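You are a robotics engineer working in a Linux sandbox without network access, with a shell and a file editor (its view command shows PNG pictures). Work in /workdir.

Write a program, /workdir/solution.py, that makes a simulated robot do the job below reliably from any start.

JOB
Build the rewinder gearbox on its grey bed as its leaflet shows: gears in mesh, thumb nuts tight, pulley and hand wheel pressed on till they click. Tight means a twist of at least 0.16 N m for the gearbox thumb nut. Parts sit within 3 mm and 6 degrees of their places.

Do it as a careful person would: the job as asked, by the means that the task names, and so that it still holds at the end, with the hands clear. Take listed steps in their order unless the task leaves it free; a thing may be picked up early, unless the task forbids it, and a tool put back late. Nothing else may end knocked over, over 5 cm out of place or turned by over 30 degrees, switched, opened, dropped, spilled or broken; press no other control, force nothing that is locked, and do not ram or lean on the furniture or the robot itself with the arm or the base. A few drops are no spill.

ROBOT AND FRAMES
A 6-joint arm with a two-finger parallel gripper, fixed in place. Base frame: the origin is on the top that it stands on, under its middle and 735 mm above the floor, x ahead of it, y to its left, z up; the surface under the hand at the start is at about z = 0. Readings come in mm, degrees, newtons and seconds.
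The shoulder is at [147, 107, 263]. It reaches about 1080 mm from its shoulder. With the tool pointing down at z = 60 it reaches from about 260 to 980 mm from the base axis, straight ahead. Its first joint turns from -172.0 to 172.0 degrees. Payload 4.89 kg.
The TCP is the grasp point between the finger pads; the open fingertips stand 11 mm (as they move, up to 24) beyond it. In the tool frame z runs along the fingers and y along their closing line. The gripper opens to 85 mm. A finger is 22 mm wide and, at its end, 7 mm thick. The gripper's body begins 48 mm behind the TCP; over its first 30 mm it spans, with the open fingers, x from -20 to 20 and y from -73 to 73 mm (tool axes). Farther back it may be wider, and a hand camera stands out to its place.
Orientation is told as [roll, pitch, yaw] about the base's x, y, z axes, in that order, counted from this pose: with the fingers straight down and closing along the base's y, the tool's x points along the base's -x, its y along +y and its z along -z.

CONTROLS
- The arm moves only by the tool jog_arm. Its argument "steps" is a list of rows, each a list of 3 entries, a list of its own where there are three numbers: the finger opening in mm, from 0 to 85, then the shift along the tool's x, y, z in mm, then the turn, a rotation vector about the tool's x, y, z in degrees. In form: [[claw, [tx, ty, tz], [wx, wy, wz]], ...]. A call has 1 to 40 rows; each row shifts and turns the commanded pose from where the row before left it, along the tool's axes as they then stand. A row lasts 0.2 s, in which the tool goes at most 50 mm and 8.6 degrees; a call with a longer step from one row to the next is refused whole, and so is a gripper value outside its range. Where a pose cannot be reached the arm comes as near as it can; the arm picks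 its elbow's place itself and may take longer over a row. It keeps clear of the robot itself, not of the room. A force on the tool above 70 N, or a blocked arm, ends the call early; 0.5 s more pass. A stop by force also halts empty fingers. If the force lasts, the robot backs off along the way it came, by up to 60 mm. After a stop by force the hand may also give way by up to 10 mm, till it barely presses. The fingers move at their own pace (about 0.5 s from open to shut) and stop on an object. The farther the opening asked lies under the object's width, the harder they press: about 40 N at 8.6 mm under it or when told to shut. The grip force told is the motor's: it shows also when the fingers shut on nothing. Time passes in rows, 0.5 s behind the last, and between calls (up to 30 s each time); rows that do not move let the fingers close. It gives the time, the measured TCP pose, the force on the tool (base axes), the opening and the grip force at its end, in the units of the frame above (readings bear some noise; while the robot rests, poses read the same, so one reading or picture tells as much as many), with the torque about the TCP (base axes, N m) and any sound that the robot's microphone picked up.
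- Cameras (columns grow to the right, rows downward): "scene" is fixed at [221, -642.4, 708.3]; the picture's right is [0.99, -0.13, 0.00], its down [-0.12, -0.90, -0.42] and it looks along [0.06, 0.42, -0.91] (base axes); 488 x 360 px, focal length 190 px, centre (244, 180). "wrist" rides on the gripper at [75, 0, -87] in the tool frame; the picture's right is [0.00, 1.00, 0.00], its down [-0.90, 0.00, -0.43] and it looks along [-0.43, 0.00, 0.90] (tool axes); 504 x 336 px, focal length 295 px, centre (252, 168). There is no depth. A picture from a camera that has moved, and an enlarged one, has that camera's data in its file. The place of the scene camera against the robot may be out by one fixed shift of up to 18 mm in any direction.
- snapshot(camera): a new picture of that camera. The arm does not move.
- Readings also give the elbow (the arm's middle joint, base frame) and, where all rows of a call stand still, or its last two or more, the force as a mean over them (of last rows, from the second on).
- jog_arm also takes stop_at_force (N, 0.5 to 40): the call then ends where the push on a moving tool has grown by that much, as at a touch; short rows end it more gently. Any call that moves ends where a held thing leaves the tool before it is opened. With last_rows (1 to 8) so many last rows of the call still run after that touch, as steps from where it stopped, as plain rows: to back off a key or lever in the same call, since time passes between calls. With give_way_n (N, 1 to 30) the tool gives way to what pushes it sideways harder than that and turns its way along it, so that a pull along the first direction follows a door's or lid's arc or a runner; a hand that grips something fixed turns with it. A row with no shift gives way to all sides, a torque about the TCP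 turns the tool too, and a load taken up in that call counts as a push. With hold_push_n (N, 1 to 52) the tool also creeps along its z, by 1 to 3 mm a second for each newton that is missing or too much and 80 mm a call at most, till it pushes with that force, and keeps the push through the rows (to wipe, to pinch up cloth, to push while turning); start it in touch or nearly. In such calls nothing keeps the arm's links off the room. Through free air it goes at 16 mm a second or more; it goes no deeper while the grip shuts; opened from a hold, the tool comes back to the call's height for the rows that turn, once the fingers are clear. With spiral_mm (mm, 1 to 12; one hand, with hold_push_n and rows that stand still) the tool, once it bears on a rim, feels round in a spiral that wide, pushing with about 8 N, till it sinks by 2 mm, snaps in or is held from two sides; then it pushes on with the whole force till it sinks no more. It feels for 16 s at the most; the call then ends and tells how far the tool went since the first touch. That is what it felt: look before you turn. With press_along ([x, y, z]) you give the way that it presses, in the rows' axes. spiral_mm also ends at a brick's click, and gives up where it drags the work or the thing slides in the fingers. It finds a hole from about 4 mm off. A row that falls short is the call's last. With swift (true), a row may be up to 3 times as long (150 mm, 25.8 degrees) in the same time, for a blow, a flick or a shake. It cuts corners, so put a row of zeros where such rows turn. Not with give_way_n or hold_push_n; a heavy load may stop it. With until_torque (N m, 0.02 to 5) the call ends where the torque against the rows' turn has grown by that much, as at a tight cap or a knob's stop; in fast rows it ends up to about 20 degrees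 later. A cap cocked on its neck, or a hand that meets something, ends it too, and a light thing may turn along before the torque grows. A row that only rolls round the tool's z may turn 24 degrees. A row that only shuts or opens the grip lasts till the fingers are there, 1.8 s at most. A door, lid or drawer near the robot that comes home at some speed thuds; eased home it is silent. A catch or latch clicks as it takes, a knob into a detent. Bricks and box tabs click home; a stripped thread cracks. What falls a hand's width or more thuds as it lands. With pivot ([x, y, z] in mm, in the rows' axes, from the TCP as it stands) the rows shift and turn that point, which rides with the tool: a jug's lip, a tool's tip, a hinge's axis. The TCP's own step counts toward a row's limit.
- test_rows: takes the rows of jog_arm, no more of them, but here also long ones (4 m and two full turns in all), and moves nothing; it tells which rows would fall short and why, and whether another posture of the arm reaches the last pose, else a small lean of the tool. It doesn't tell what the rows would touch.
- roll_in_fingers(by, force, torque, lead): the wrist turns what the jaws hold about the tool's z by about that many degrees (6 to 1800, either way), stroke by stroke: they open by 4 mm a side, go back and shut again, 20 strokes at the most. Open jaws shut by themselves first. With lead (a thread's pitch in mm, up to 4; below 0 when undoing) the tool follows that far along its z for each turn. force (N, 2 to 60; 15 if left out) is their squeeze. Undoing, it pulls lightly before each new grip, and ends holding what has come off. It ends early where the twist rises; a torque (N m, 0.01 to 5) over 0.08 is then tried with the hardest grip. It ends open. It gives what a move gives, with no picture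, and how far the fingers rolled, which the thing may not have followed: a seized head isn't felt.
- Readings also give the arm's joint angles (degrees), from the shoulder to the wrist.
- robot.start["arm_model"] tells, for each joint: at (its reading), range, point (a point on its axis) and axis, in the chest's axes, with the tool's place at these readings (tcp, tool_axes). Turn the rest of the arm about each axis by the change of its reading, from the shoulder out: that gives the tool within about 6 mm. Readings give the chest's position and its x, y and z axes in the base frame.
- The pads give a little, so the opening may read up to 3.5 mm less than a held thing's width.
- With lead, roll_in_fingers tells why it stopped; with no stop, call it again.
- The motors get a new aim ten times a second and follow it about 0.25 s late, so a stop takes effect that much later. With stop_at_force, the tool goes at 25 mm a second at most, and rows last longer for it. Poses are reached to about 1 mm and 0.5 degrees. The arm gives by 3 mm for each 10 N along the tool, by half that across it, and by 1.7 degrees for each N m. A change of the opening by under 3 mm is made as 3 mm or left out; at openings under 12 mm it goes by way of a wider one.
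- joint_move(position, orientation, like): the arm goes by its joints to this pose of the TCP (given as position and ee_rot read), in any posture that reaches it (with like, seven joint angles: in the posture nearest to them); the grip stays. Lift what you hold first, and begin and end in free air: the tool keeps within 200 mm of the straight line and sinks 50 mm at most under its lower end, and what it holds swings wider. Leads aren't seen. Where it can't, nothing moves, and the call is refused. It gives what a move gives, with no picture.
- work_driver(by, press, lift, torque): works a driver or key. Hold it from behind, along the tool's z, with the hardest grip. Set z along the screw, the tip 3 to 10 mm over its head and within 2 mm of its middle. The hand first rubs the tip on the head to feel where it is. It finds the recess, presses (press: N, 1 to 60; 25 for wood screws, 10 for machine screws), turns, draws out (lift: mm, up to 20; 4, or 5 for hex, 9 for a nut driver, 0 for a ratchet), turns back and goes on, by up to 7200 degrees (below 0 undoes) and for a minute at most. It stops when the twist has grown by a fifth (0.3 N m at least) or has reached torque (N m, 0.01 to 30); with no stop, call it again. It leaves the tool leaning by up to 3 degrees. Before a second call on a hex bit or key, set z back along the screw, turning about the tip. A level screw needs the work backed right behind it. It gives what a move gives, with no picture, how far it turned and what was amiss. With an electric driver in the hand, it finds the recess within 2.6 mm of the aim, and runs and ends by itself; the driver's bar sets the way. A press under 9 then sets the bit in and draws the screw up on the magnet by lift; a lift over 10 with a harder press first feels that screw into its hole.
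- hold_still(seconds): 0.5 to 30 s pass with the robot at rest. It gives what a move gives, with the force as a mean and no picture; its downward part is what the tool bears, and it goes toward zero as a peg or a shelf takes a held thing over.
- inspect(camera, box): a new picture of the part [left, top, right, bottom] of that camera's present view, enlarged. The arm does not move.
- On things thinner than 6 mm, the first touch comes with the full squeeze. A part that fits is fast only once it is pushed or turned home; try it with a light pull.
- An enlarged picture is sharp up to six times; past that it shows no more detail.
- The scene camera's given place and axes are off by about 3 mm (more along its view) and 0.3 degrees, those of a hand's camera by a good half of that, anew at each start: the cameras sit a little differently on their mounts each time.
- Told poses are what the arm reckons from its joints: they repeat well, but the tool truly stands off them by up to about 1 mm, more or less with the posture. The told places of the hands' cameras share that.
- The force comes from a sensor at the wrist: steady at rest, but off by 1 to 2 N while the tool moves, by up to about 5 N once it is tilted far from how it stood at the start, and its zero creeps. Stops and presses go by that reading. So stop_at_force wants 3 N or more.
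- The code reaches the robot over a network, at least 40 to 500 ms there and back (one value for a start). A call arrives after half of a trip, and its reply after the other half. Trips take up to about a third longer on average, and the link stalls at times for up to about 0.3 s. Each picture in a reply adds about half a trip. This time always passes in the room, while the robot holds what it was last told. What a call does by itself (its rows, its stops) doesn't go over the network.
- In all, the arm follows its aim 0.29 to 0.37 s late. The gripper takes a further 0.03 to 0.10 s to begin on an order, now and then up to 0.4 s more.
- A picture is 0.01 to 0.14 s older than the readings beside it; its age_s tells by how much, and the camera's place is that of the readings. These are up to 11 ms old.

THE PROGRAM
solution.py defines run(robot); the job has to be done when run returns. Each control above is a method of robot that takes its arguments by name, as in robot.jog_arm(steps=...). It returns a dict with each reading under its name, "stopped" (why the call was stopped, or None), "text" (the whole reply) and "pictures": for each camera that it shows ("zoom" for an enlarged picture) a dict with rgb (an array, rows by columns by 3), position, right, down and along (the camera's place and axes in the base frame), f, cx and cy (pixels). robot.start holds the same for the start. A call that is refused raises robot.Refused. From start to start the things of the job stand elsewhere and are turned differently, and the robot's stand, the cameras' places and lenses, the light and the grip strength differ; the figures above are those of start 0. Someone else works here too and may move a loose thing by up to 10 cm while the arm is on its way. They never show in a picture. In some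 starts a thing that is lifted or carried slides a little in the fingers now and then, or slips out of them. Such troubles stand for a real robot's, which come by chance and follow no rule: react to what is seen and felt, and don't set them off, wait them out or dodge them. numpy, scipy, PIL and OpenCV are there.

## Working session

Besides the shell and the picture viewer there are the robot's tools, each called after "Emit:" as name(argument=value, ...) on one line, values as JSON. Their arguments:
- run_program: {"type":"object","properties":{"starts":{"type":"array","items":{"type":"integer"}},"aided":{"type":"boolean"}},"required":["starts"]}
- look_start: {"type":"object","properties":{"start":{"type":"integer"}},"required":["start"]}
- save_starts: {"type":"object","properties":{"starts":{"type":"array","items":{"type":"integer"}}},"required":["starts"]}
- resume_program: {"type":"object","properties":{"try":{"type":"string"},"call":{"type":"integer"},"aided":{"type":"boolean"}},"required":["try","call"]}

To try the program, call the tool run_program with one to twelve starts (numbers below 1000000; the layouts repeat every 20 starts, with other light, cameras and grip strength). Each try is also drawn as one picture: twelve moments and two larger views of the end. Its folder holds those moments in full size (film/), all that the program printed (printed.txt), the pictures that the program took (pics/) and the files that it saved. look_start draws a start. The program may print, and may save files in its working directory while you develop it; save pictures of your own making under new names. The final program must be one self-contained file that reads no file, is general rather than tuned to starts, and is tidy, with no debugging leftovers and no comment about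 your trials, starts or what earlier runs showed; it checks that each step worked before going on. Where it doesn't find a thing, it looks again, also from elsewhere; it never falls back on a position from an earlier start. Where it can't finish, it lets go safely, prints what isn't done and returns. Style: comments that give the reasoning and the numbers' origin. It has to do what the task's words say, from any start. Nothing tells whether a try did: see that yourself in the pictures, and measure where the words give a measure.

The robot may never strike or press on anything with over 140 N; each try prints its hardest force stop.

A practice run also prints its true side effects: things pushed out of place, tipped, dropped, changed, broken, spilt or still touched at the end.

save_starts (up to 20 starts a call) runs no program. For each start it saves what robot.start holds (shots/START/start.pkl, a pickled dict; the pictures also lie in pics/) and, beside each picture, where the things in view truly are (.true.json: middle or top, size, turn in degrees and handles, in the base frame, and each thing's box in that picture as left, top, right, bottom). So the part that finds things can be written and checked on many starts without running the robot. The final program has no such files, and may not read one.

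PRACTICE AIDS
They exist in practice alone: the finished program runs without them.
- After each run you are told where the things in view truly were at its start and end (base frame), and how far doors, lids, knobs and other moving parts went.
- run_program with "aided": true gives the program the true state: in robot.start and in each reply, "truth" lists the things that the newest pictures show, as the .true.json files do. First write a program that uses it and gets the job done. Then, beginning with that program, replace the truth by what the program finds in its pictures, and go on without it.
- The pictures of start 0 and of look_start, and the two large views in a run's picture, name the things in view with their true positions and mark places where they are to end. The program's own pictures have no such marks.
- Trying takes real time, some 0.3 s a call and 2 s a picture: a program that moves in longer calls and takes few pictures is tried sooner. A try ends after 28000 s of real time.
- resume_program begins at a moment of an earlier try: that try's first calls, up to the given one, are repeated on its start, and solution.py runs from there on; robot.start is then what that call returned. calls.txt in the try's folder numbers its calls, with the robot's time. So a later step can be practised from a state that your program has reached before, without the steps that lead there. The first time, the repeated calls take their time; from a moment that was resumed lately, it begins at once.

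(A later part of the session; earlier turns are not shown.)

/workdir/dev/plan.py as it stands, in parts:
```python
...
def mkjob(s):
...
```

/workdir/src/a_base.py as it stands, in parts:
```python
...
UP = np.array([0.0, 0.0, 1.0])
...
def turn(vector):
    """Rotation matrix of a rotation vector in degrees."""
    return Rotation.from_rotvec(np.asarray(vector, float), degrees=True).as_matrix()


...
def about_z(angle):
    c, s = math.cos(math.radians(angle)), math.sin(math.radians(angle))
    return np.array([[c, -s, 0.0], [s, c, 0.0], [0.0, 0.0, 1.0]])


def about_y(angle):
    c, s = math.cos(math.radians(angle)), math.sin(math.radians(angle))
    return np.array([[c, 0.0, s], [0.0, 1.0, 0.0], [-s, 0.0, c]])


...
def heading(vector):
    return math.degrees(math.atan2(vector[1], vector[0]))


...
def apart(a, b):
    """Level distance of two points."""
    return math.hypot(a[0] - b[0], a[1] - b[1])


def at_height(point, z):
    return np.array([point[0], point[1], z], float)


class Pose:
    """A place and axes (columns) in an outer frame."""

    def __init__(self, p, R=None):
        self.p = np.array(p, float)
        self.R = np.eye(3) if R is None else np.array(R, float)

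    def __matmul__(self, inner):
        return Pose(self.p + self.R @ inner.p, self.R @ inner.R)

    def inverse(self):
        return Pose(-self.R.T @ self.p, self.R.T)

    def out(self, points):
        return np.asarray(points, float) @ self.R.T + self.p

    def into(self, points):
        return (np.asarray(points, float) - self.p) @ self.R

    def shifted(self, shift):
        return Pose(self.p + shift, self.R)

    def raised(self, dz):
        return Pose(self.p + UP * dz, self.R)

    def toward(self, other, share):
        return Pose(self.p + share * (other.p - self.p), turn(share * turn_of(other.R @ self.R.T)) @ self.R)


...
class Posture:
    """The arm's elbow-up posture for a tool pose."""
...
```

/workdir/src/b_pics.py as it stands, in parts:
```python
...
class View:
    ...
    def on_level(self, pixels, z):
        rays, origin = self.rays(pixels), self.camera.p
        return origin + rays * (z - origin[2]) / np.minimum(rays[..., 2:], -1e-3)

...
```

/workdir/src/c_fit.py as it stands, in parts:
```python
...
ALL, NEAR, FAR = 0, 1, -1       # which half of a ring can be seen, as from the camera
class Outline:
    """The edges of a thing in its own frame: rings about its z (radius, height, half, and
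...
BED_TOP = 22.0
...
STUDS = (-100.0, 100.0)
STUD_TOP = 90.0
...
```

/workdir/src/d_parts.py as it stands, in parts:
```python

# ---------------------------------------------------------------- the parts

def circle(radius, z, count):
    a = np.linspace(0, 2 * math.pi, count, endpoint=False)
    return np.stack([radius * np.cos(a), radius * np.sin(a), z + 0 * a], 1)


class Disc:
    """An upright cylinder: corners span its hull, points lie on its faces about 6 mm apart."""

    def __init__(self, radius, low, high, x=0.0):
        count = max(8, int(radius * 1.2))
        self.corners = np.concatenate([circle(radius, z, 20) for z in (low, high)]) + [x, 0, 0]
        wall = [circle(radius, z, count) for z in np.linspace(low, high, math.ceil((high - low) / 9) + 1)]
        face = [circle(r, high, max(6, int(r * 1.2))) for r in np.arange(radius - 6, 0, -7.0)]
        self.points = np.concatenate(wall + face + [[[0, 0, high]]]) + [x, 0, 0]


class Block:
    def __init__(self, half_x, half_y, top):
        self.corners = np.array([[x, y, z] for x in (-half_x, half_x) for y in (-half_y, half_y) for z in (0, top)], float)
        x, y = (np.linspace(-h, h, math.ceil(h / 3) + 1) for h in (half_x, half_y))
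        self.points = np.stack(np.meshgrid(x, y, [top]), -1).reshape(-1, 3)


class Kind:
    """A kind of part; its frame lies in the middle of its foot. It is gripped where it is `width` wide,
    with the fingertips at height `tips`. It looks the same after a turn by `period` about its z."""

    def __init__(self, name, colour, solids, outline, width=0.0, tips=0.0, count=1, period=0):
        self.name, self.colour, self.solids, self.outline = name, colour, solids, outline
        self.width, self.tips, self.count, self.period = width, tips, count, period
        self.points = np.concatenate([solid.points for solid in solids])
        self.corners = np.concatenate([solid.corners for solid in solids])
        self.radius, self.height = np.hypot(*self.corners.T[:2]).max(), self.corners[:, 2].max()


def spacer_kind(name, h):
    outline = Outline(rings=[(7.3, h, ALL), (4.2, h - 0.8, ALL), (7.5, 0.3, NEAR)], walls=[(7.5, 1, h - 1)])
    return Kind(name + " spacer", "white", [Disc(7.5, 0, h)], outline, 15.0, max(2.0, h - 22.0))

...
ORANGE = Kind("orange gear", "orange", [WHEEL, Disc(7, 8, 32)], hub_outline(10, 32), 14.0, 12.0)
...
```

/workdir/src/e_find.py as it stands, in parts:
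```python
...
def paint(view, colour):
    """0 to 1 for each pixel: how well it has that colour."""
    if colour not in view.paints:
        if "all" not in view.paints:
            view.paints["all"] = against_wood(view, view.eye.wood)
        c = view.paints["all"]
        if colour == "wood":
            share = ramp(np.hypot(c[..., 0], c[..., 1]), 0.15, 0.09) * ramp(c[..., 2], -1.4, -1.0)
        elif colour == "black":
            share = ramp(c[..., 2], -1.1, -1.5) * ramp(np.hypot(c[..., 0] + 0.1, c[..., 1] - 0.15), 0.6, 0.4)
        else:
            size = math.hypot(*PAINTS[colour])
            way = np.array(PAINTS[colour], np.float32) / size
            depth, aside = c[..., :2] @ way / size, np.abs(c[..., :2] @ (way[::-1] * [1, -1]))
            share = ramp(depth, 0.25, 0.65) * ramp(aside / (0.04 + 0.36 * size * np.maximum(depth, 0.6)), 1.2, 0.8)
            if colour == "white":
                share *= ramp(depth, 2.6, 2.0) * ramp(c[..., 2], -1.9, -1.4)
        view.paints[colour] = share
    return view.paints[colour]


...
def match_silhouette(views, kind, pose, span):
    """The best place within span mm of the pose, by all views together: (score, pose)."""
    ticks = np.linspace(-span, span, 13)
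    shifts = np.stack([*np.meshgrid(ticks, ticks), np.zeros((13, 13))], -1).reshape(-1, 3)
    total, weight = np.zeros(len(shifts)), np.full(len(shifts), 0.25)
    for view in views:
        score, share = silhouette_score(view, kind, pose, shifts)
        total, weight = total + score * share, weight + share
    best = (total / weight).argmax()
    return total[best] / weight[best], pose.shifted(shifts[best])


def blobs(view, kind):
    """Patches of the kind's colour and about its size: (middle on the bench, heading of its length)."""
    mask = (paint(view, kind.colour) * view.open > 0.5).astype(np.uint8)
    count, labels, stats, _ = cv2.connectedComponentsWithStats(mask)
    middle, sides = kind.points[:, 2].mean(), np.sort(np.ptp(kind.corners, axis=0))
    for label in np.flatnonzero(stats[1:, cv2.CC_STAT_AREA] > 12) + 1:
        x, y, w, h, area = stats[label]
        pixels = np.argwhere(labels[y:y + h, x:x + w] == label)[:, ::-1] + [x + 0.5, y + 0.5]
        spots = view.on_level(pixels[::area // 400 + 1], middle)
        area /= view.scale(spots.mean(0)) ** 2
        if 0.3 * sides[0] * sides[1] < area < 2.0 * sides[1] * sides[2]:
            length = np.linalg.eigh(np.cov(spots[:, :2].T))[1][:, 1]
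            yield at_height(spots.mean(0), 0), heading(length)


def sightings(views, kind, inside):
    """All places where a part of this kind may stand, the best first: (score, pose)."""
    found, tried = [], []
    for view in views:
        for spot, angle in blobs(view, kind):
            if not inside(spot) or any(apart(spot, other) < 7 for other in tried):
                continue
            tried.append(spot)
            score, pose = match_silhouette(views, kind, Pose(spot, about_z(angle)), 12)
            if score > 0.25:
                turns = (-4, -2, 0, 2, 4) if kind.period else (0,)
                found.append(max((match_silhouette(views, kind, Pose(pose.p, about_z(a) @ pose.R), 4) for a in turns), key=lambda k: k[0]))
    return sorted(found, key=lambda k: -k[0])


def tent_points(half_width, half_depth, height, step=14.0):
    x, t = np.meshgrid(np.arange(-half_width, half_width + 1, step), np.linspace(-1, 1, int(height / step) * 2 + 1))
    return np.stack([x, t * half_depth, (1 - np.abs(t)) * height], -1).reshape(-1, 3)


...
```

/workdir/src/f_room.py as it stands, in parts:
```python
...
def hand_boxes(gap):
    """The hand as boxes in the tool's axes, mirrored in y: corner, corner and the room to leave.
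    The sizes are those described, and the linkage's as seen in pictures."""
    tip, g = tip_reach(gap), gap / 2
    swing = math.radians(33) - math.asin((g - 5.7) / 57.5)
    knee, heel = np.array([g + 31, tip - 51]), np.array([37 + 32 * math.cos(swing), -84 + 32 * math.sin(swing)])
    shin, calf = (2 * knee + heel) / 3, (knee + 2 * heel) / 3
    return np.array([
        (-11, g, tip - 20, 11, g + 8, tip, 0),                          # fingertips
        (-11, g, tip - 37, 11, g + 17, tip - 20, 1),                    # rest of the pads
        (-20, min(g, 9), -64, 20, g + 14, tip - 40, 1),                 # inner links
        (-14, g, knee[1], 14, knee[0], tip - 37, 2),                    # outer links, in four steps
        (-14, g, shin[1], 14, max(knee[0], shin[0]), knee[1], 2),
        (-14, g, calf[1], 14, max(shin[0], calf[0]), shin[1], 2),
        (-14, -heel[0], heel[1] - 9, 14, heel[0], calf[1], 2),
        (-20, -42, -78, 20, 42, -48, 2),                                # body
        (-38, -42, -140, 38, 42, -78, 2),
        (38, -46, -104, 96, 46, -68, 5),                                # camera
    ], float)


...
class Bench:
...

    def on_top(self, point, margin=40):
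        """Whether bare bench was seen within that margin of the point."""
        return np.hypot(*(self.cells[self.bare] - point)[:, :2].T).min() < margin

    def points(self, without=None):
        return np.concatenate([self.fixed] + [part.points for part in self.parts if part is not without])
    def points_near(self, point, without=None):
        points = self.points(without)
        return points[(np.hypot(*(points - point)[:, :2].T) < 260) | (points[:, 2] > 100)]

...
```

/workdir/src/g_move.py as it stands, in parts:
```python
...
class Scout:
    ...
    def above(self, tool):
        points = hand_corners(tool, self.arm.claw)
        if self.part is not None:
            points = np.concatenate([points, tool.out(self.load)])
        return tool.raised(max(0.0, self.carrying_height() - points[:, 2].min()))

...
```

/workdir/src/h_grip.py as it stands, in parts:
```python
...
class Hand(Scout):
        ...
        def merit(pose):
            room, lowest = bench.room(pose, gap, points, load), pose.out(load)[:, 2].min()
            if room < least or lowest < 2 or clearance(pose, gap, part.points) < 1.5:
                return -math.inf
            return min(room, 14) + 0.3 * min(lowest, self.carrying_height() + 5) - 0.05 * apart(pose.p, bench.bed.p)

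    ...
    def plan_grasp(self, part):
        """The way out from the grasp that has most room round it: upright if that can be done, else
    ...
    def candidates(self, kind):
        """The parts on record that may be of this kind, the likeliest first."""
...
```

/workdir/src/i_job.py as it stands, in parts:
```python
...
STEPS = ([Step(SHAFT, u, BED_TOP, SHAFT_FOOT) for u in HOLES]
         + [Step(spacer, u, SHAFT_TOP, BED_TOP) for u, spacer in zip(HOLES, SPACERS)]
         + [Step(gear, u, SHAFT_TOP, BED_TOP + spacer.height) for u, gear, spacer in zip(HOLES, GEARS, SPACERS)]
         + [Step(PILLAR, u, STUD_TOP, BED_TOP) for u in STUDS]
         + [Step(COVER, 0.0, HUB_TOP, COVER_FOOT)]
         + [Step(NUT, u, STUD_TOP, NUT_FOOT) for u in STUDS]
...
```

```bash
cd /workdir; cat > /tmp/t.py <<'E'
import sys,time; sys.path.insert(0,'/workdir/dev')
from plan import *
j=mkjob(4); B=j.bench
for st in STEPS[:11]:
    part=j.candidates(st.kind)[0]; part.fitted=True; part.pose=B.bed@Pose([st.u,0,st.seat])
part=j.candidates(ORANGE)[0]; print(part.pose.p)
def cs(p):
    g=p[-1]; P=Posture(g); print('lean',round(math.degrees(math.asin(g.R[2,0]))),'yaw',round(heading(-g.R[:,0])),'rad',round(P.radius),[round(Posture(k).radius) for k in p],'swing',round(P.swing),'roll',round(P.roll),'stretch',round(P.stretch),'fe',P.forearm_end.round()); return False
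j.can_stand=cs
try: j.plan_grasp(part)
except NoWay: pass
E
python /tmp/t.py | head -40; tail -22 runs/023_start4/dev.txt | head -5 | cut -c1-200
```

```text
[ 185.58 -165.63    0.  ]
lean 20 yaw -61 rad 290 [290, 290, 290, 290] swing -83 roll -20 stretch 166 fe [  81. -161.  298.]
lean 20 yaw -51 rad 291 [291, 291, 291, 291] swing -80 roll -27 stretch 166 fe [  89. -160.  297.]
lean 20 yaw -41 rad 289 [289, 289, 289, 289] swing -77 roll -34 stretch 164 fe [  96. -157.  294.]
lean -20 yaw 139 rad 289 [289, 289, 289, 289] swing -77 roll 146 stretch 164 fe [  96. -157.  294.]
lean -20 yaw 129 rad 291 [291, 291, 291, 291] swing -80 roll 153 stretch 166 fe [  89. -160.  297.]
lean -20 yaw 119 rad 290 [290, 290, 290, 290] swing -83 roll 160 stretch 166 fe [  81. -161.  298.]
lean 20 yaw -61 rad 290 [290, 290, 290, 290] swing -83 roll -20 stretch 166 fe [  81. -161.  298.]
lean 20 yaw -51 rad 291 [291, 291, 291, 291] swing -80 roll -27 stretch 166 fe [  89. -160.  297.]
lean 20 yaw -41 rad 289 [289, 289, 289, 289] swing -77 roll -34 stretch 164 fe [  96. -157.  294.]
lean 24 yaw -91 rad 293 [293, 293, 293, 293] swing -92 roll -1 stretch 173 fe [  53. -169.  301.]
lean 24 yaw -85 rad 297 [297, 297, 297, 297] swing -90 roll -4 stretch 178 fe [  60. -174.  300.]
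lean 24 yaw -79 rad 301 [301, 301, 301, 301] swing -88 roll -8 stretch 181 fe [  67. -177.  300.]
lean 24 yaw -73 rad 303 [303, 303, 303, 303] swing -86 roll -11 stretch 184 fe [  74. -180.  300.]
lean 24 yaw -67 rad 306 [306, 306, 306, 306] swing -83 roll -15 stretch 186 fe [  81. -181.  299.]
lean 20 yaw -61 rad 290 [290, 290, 290, 290] swing -83 roll -20 stretch 166 fe [  81. -161.  298.]
lean 20 yaw -51 rad 291 [291, 291, 291, 291] swing -80 roll -27 stretch 166 fe [  89. -160.  297.]
lean 20 yaw -41 rad 289 [289, 289, 289, 289] swing -77 roll -34 stretch 164 fe [  96. -157.  294.]
lean 24 yaw -91 rad 293 [293, 293, 293, 293] swing -92 roll -1 stretch 173 fe [  53. -169.  301.]
lean 24 yaw -85 rad 297 [297, 297, 297, 297] swing -90 roll -4 stretch 178 fe [  60. -174.  300.]
lean 24 yaw -79 rad 301 [301, 301, 301, 301] swing -88 roll -8 stretch 181 fe [  67. -177.  300.]
lean 24 yaw -73 rad 303 [303, 303, 303, 303] swing -86 roll -11 stretch 184 fe [  74. -180.  300.]
lean 24 yaw -67 rad 306 [306, 306, 306, 306] swing -83 roll -15 stretch 186 fe [  81. -181.  299.]
lean 20 yaw -61 rad 290 [290, 290, 290, 290] swing -83 roll -20 stretch 166 fe [  81. -161.  298.]
lean 20 yaw -51 rad 291 [291, 291, 291, 291] swing -80 roll -27 stretch 166 fe [  89. -160.  297.]
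lean 20 yaw -41 rad 289 [289, 289, 289, 289] swing -77 roll -34 stretch 164 fe [  96. -157.  294.]
lean 24 yaw -91 rad 293 [293, 293, 293, 293] swing -92 roll -1 stretch 173 fe [  53. -169.  301.]
lean 24 yaw -85 rad 297 [297, 297, 297, 297] swing -90 roll -4 stretch 178 fe [  60. -174.  300.]
lean 24 yaw -79 rad 301 [301, 301, 301, 301] swing -88 roll -8 stretch 181 fe [  67. -177.  300.]
lean 24 yaw -73 rad 303 [303, 303, 303, 303] swing -86 roll -11 stretch 184 fe [  74. -180.  300.]
lean 24 yaw -67 rad 306 [306, 306, 306, 306] swing -83 roll -15 stretch 186 fe [  81. -181.  299.]
  #360 jog_arm 2r {'stop_at_force': 7} t=524 p=[570.6, -351.9, 85.2] rot=[0.0, -0.5, -45.1] F=[0.6, -0.1, 0.4] T=[-0.01, 0.07, 0.01] gap=27.2/39.5 stopped in row 2: the force on the tool changed by as
  foot [0.99 0.01 0.62] F [0.49 0.35 0.4 ]
  #361 jog_arm 2r  t=525 p=[570.5, -351.9, 85.2] rot=[0.0, -0.5, -45.1] F=[0.6, -0.4, -0.5] T=[0.03, 0.08, 0.0] gap=39.2/0.0  mean force=[0.39, -0.26, -0.23]
  #362 jog_arm 2r  t=527 p=[570.2, -351.3, 126.8] rot=[0.0, -0.5, -45.1] F=[0.3, -0.1, -0.4] T=[0.01, 0.05, -0.02] gap=39.2/0.0 
  #363 inspect yellow gear check
```

```bash
cd /workdir; cp -r src /workdir/dev/src_v1; python - <<'E'
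p='src/a_base.py'; s=open(p).read()
s=s.replace('''class Pose:
    """A place''','''def climb(merit, x, spread, tries):
    """Improves x by random steps that shrink from `spread` to a tenth of it: (merit, x)."""
    dice, x, best = np.random.default_rng(0), np.array(x, float), merit(x)
    for size in np.geomspace(1, 0.1, tries):
        trial = x + size * dice.normal(0, spread) * (dice.random(len(x)) < 0.6)
        value = merit(trial)
        if value > best:
            best, x = value, trial
    return best, x


class Pose:
    """A place''')
open(p,'w').write(s)

open('src/d_parts.py','w').write('''

# ---------------------------------------------------------------- the parts

def circle(radius, z, count):
    a = np.linspace(0, 2 * math.pi, count, endpoint=False)
    return np.stack([radius * np.cos(a), radius * np.sin(a), z + 0 * a], 1)


class Disc:
    """An upright cylinder: corners span its hull, points lie on its faces about 6 mm apart."""

    def __init__(self, radius, low, high, x=0.0):
        count = max(8, int(radius * 1.2))
        self.volume, self.middle = math.pi * radius ** 2 * (high - low), (low + high) / 2
        self.corners = np.concatenate([circle(radius, z, 20) for z in (low, high)]) + [x, 0, 0]
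        wall = [circle(radius, z, count) for z in np.linspace(low, high, math.ceil((high - low) / 9) + 1)]
        face = [circle(r, high, max(6, int(r * 1.2))) for r in np.arange(radius - 6, 0, -7.0)]
        self.points = np.concatenate(wall + face + [[[0, 0, high]]]) + [x, 0, 0]


class Block:
    def __init__(self, half_x, half_y, top):
        self.volume, self.middle = 4 * half_x * half_y * top, top / 2
        self.corners = np.array([[x, y, z] for x in (-half_x, half_x) for y in (-half_y, half_y) for z in (0, top)], float)
        x, y = (np.linspace(-h, h, math.ceil(h / 3) + 1) for h in (half_x, half_y))
        self.points = np.stack(np.meshgrid(x, y, [top]), -1).reshape(-1, 3)


class Grip:
    """A stretch of a part's axis over which it is `width` wide; the pads need `least` mm of it."""

    def __init__(self, width, low, high, least=7.0):
        self.width, self.low, self.high, self.least = width, low, high, min(least, 0.75 * (high - low))


class Kind:
    """A kind of part; its frame lies in the middle of its foot. It is fitted with the first of its grips
    and the fingertips at height `tips`. Once fallen, its axis rests at one of the tilts in `rests`.
    It looks the same after a turn by `period` about its z; `sweep` is room for what may be anywhere round it."""

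    def __init__(self, name, colour, solids, outline, grips=(), tips=0.0, rests=(), period=0, sweep=()):
        self.name, self.colour, self.solids, self.outline = name, colour, solids, outline
        self.grips, self.tips, self.rests, self.period = grips, tips, rests, period
        self.points = np.concatenate([solid.points for solid in (*solids, *sweep)])
        self.corners = np.concatenate([solid.corners for solid in solids])
        self.radius, self.height = np.hypot(*self.corners.T[:2]).max(), self.corners[:, 2].max()
        self.centre = UP * np.average([k.middle for k in solids], weights=[k.volume for k in solids])
        self.either_way = len(solids) == 1          # a plain cylinder or bar has no top
        self.topple = math.degrees(math.atan2(self.radius, self.centre[2]))     # tilted less, it falls back on its foot

    def resting(self, spot, angle, tilt=0.0):
        """Its pose on a level surface, with its centre over the spot and its top tilted toward that heading."""
        R = about_z(angle) @ about_y(tilt)
        return Pose(spot - at_height(R @ self.centre, (self.corners @ R[2]).min()), R)


def spacer_kind(name, h):
    outline = Outline(rings=[(7.3, h, ALL), (4.2, h - 0.8, ALL), (7.5, 0.3, NEAR)], walls=[(7.5, 1, h - 1)])
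    return Kind(name + " spacer", "white", [Disc(7.5, 0, h)], outline, [Grip(15, 0, h)], max(2.0, h - 22.0), (90,))


def hub_outline(low, h):
    return Outline(rings=[(4.2, h - 0.8, ALL), (6.0, h, ALL), (7.0, h - 1, FAR)], walls=[(7.0, low, h - 2)])


# All sizes were measured from enlarged pictures. The fingers take 20 mm of a part's length where
# it has so much, and keep 2 mm over the bench or over a gear's big wheel. On the pulley they go
# down to the bench, to get both of its thin flanges. The tilts at rest follow from the shapes.
WHEEL, PINION, BY_THE_WHEEL = Disc(25.5, 0, 8), Disc(13.5, 8, 19), Grip(51, 0, 8)
PINION_BORE = Outline(rings=[(4.2, 18.2, ALL), (5.0, 19, FAR)])
SHAFT = Kind("shaft", "steel", [Disc(4, 0, 72)],
             Outline(rings=[(2.8, 72, ALL), (4.0, 70.8, ALL)], walls=[(4.0, 40, 69)]), [Grip(8, 46, 71, 5)], 52.0, (90,))
SPACERS = [spacer_kind(*k) for k in (("short", 8), ("medium", 18), ("long", 28), ("extra long", 38))]
PURPLE = Kind("purple gear", "purple", [WHEEL, PINION, Disc(7, 19, 62)], hub_outline(24, 62),
              [Grip(14, 22, 61, 10), BY_THE_WHEEL], 40.0, (109,))
GREEN, YELLOW = (Kind(colour + " gear", colour, [WHEEL, PINION], PINION_BORE, [Grip(27, 8, 19), BY_THE_WHEEL], 10.0, (90, 180))
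                 for colour in ("green", "yellow"))
ORANGE = Kind("orange gear", "orange", [WHEEL, Disc(7, 8, 32)], hub_outline(10, 32),
              [Grip(14, 8, 31, 10), BY_THE_WHEEL], 12.0, (90, 128))
GEARS = [PURPLE, GREEN, YELLOW, ORANGE]
PILLAR = Kind("pillar", "teal", [Disc(9, 0, 49)],
              Outline(rings=[(8.8, 49, ALL), (3.2, 48.2, ALL), (9.0, 0.3, NEAR)], walls=[(9.0, 1, 48)]), [Grip(18, 0, 49)], 28.0, (90,))
NUT = Kind("thumb nut", "red", [Disc(12.5, 0, 14)], Outline(rings=[(5.15, 14, ALL), (3.4, 14, ALL)]), [Grip(25, 0, 14)], 2.0, (90,))
PULLEY = Kind("pulley", "blue", [Disc(17, 0, 12.7), Disc(8.6, 12.7, 14)],
              Outline(rings=[(16.9, 12.6, ALL), (8.6, 14, ALL), (17.0, 0.3, NEAR)]), [Grip(34, 0, 12.7, 10)], 0.3, (90, 180))
HAND_WHEEL = Kind("hand wheel", "blue", [Disc(28, 0, 11), Disc(9.4, 11, 14)],
                  Outline(rings=[(27.8, 11, FAR), (9.4, 14, ALL), (28.0, 0.3, NEAR)]), [Grip(56, 0, 11)], 2.0, (94, 150),
                  sweep=[Disc(26, 11, 38)])     # its black handle
COVER_HOLES = ((-100, 3.3), (-54, 7.5), (-18, 4.4), (18, 4.4), (54, 7.5), (100, 3.3))
COVER = Kind("cover", "teal", [Block(112, 16, 8)],
             Outline(rings=[(r, 8, ALL, u, 0) for u, r in COVER_HOLES],
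                     lines=[((-100, v, 8), (100, v, 8)) for v in (-16, 16)]), [Grip(32, 0, 8, 4)], 2.0, period=180)
RACK = Kind("rack", "black", [Block(70, 18, 20)], None, period=180)
RACK_HOLES, RACK_FLOOR = (-51.0, -17.0, 17.0, 51.0), 4.0
LOOSE_KINDS = [RACK, COVER, *GEARS, HAND_WHEEL, PULLEY, PILLAR, NUT, *SPACERS]
BED_SOLIDS = [Block(134, 34, 8), Block(112, 16, BED_TOP)] + [Disc(3, BED_TOP, STUD_TOP, u) for u in STUDS]


def tilt_of(pose):
    return math.degrees(math.acos(np.clip(pose.R[2, 2], -1, 1)))


class Part:
    """A part on the bench; score tells how well it matched, from 0 to 1 for one seen from close by."""

    def __init__(self, kind, pose, score=0.0):
        self.kind, self.pose, self.score = kind, pose, score
        self.studied = self.fitted = False

    @property
    def points(self):
        return self.pose.out(self.kind.points)

    @property
    def place(self):
        return self.pose.out(self.kind.centre)

    @property
    def upright(self):
        return tilt_of(self.pose) < 3

    def overlaps(self, other):
        """Whether the middle of either lies within the other, as seen from above."""
        return any(np.hypot(*(a.points - b.place)[:, :2].T).min() < 7 for a, b in ((self, other), (other, self)))
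''')

p='src/e_find.py'; s=open(p).read()
s=s.replace('''    middle, sides = kind.points[:, 2].mean(), np.sort(np.ptp(kind.corners, axis=0))
''','''    sides = np.sort(np.ptp(kind.corners, axis=0))
''').replace("spots = view.on_level(pixels[::area // 400 + 1], middle)","spots = view.on_level(pixels[::area // 400 + 1], min(kind.centre[2], kind.radius))")
a=s.index('def sightings'); b=s.index('def tent_points')
s=s[:a]+'''def best_rest(views, kind, spot, angle, tilts):
    """How a part near the spot stands or lies, with one of these tilts: (score, pose)."""
    def match(spot, angle, tilt, span):
        score, pose = match_silhouette(views, kind, kind.resting(spot, angle, tilt), span)
        return score - 0.03 * (tilt > 0), at_height(pose.out(kind.centre), spot[2]), angle, tilt

    whole = 180 if kind.either_way else 360
    best = max((match(spot, angle + a, tilt, 12) for tilt in tilts for a in range(0, whole, 20 if tilt % 180 else whole)), key=lambda k: k[0])
    if best[0] > 0.2:
        turns = (-4, -2, 0, 2, 4) if kind.period else (-10, -5, 0, 5, 10) if best[3] % 180 else (0,)
        best = max((match(best[1], best[2] + a, best[3], 4) for a in turns), key=lambda k: k[0])
    return best[0], kind.resting(*best[1:])


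def sightings(views, kind, inside, tilts):
    """All places where a part of this kind may be: (score, pose)."""
    tried = []
    for view in views:
        for spot, angle in blobs(view, kind):
            if inside(spot) and all(apart(spot, other) > 7 for other in tried):
                tried.append(spot)
                yield best_rest(views, kind, spot, angle, tilts)


def free_fit(views, kind, pose):
    """Fits a part's silhouettes with no surface taken for granted, for it may lean on something: (score, pose)."""
    def moved(x):
        R = pose.R @ turn([x[3], x[4], 0])
        return Pose(pose.out(kind.centre) + x[:3] - R @ kind.centre, R)

    return climb(lambda x: match_silhouette(views, kind, moved(x), 0)[0], np.zeros(5), [3, 3, 3, 8, 8], 250)[0:1] + (None,)


'''+s[b:]
s=s.replace('''    return climb(lambda x: match_silhouette(views, kind, moved(x), 0)[0], np.zeros(5), [3, 3, 3, 8, 8], 250)[0:1] + (None,)
''','''    score, x = climb(lambda x: match_silhouette(views, kind, moved(x), 0)[0], np.zeros(5), [3, 3, 3, 8, 8], 250)
    return score, moved(x)
''')
s=s.replace('''    ticks = np.linspace(-span, span, 13)
    shifts = np.stack([*np.meshgrid(ticks, ticks), np.zeros((13, 13))], -1).reshape(-1, 3)
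''','''    ticks = np.unique(np.linspace(-span, span, 13))
    shifts = np.stack(np.meshgrid(ticks, ticks, [0]), -1).reshape(-1, 3)
''')
s=s.replace('''        elif colour == "black":''','''        elif colour == "steel":
            share = 1 - paint(view, "wood")
        elif colour == "black":''')
open(p,'w').write(s)

p='src/f_room.py'; s=open(p).read()
s=s.replace('''        (-20, min(g, 9), -64, 20, g + 14, tip - 40, 1),                 # inner links
''','''        (-20, min(g, inner), -48, 20, g + 14, tip - 40, 1),             # inner links
''').replace('''    shin, calf =''','''    inner = 5.7 + (g - 5.7) * 29 / (tip + 33)
    shin, calf =''')
s=s.replace('''    def on_top(self, point, margin=40):
        """Whether bare bench was seen within that margin of the point."""
        return np.hypot(*(self.cells[self.bare] - point)[:, :2].T).min() < margin

''','')
s=s.replace("[:, :2].T) < 260) | (points[:, 2] > 100)]","[:, :2].T) < 380) | (points[:, 2] > 100)]")
open(p,'w').write(s)
E
```

```text
(no output)
```

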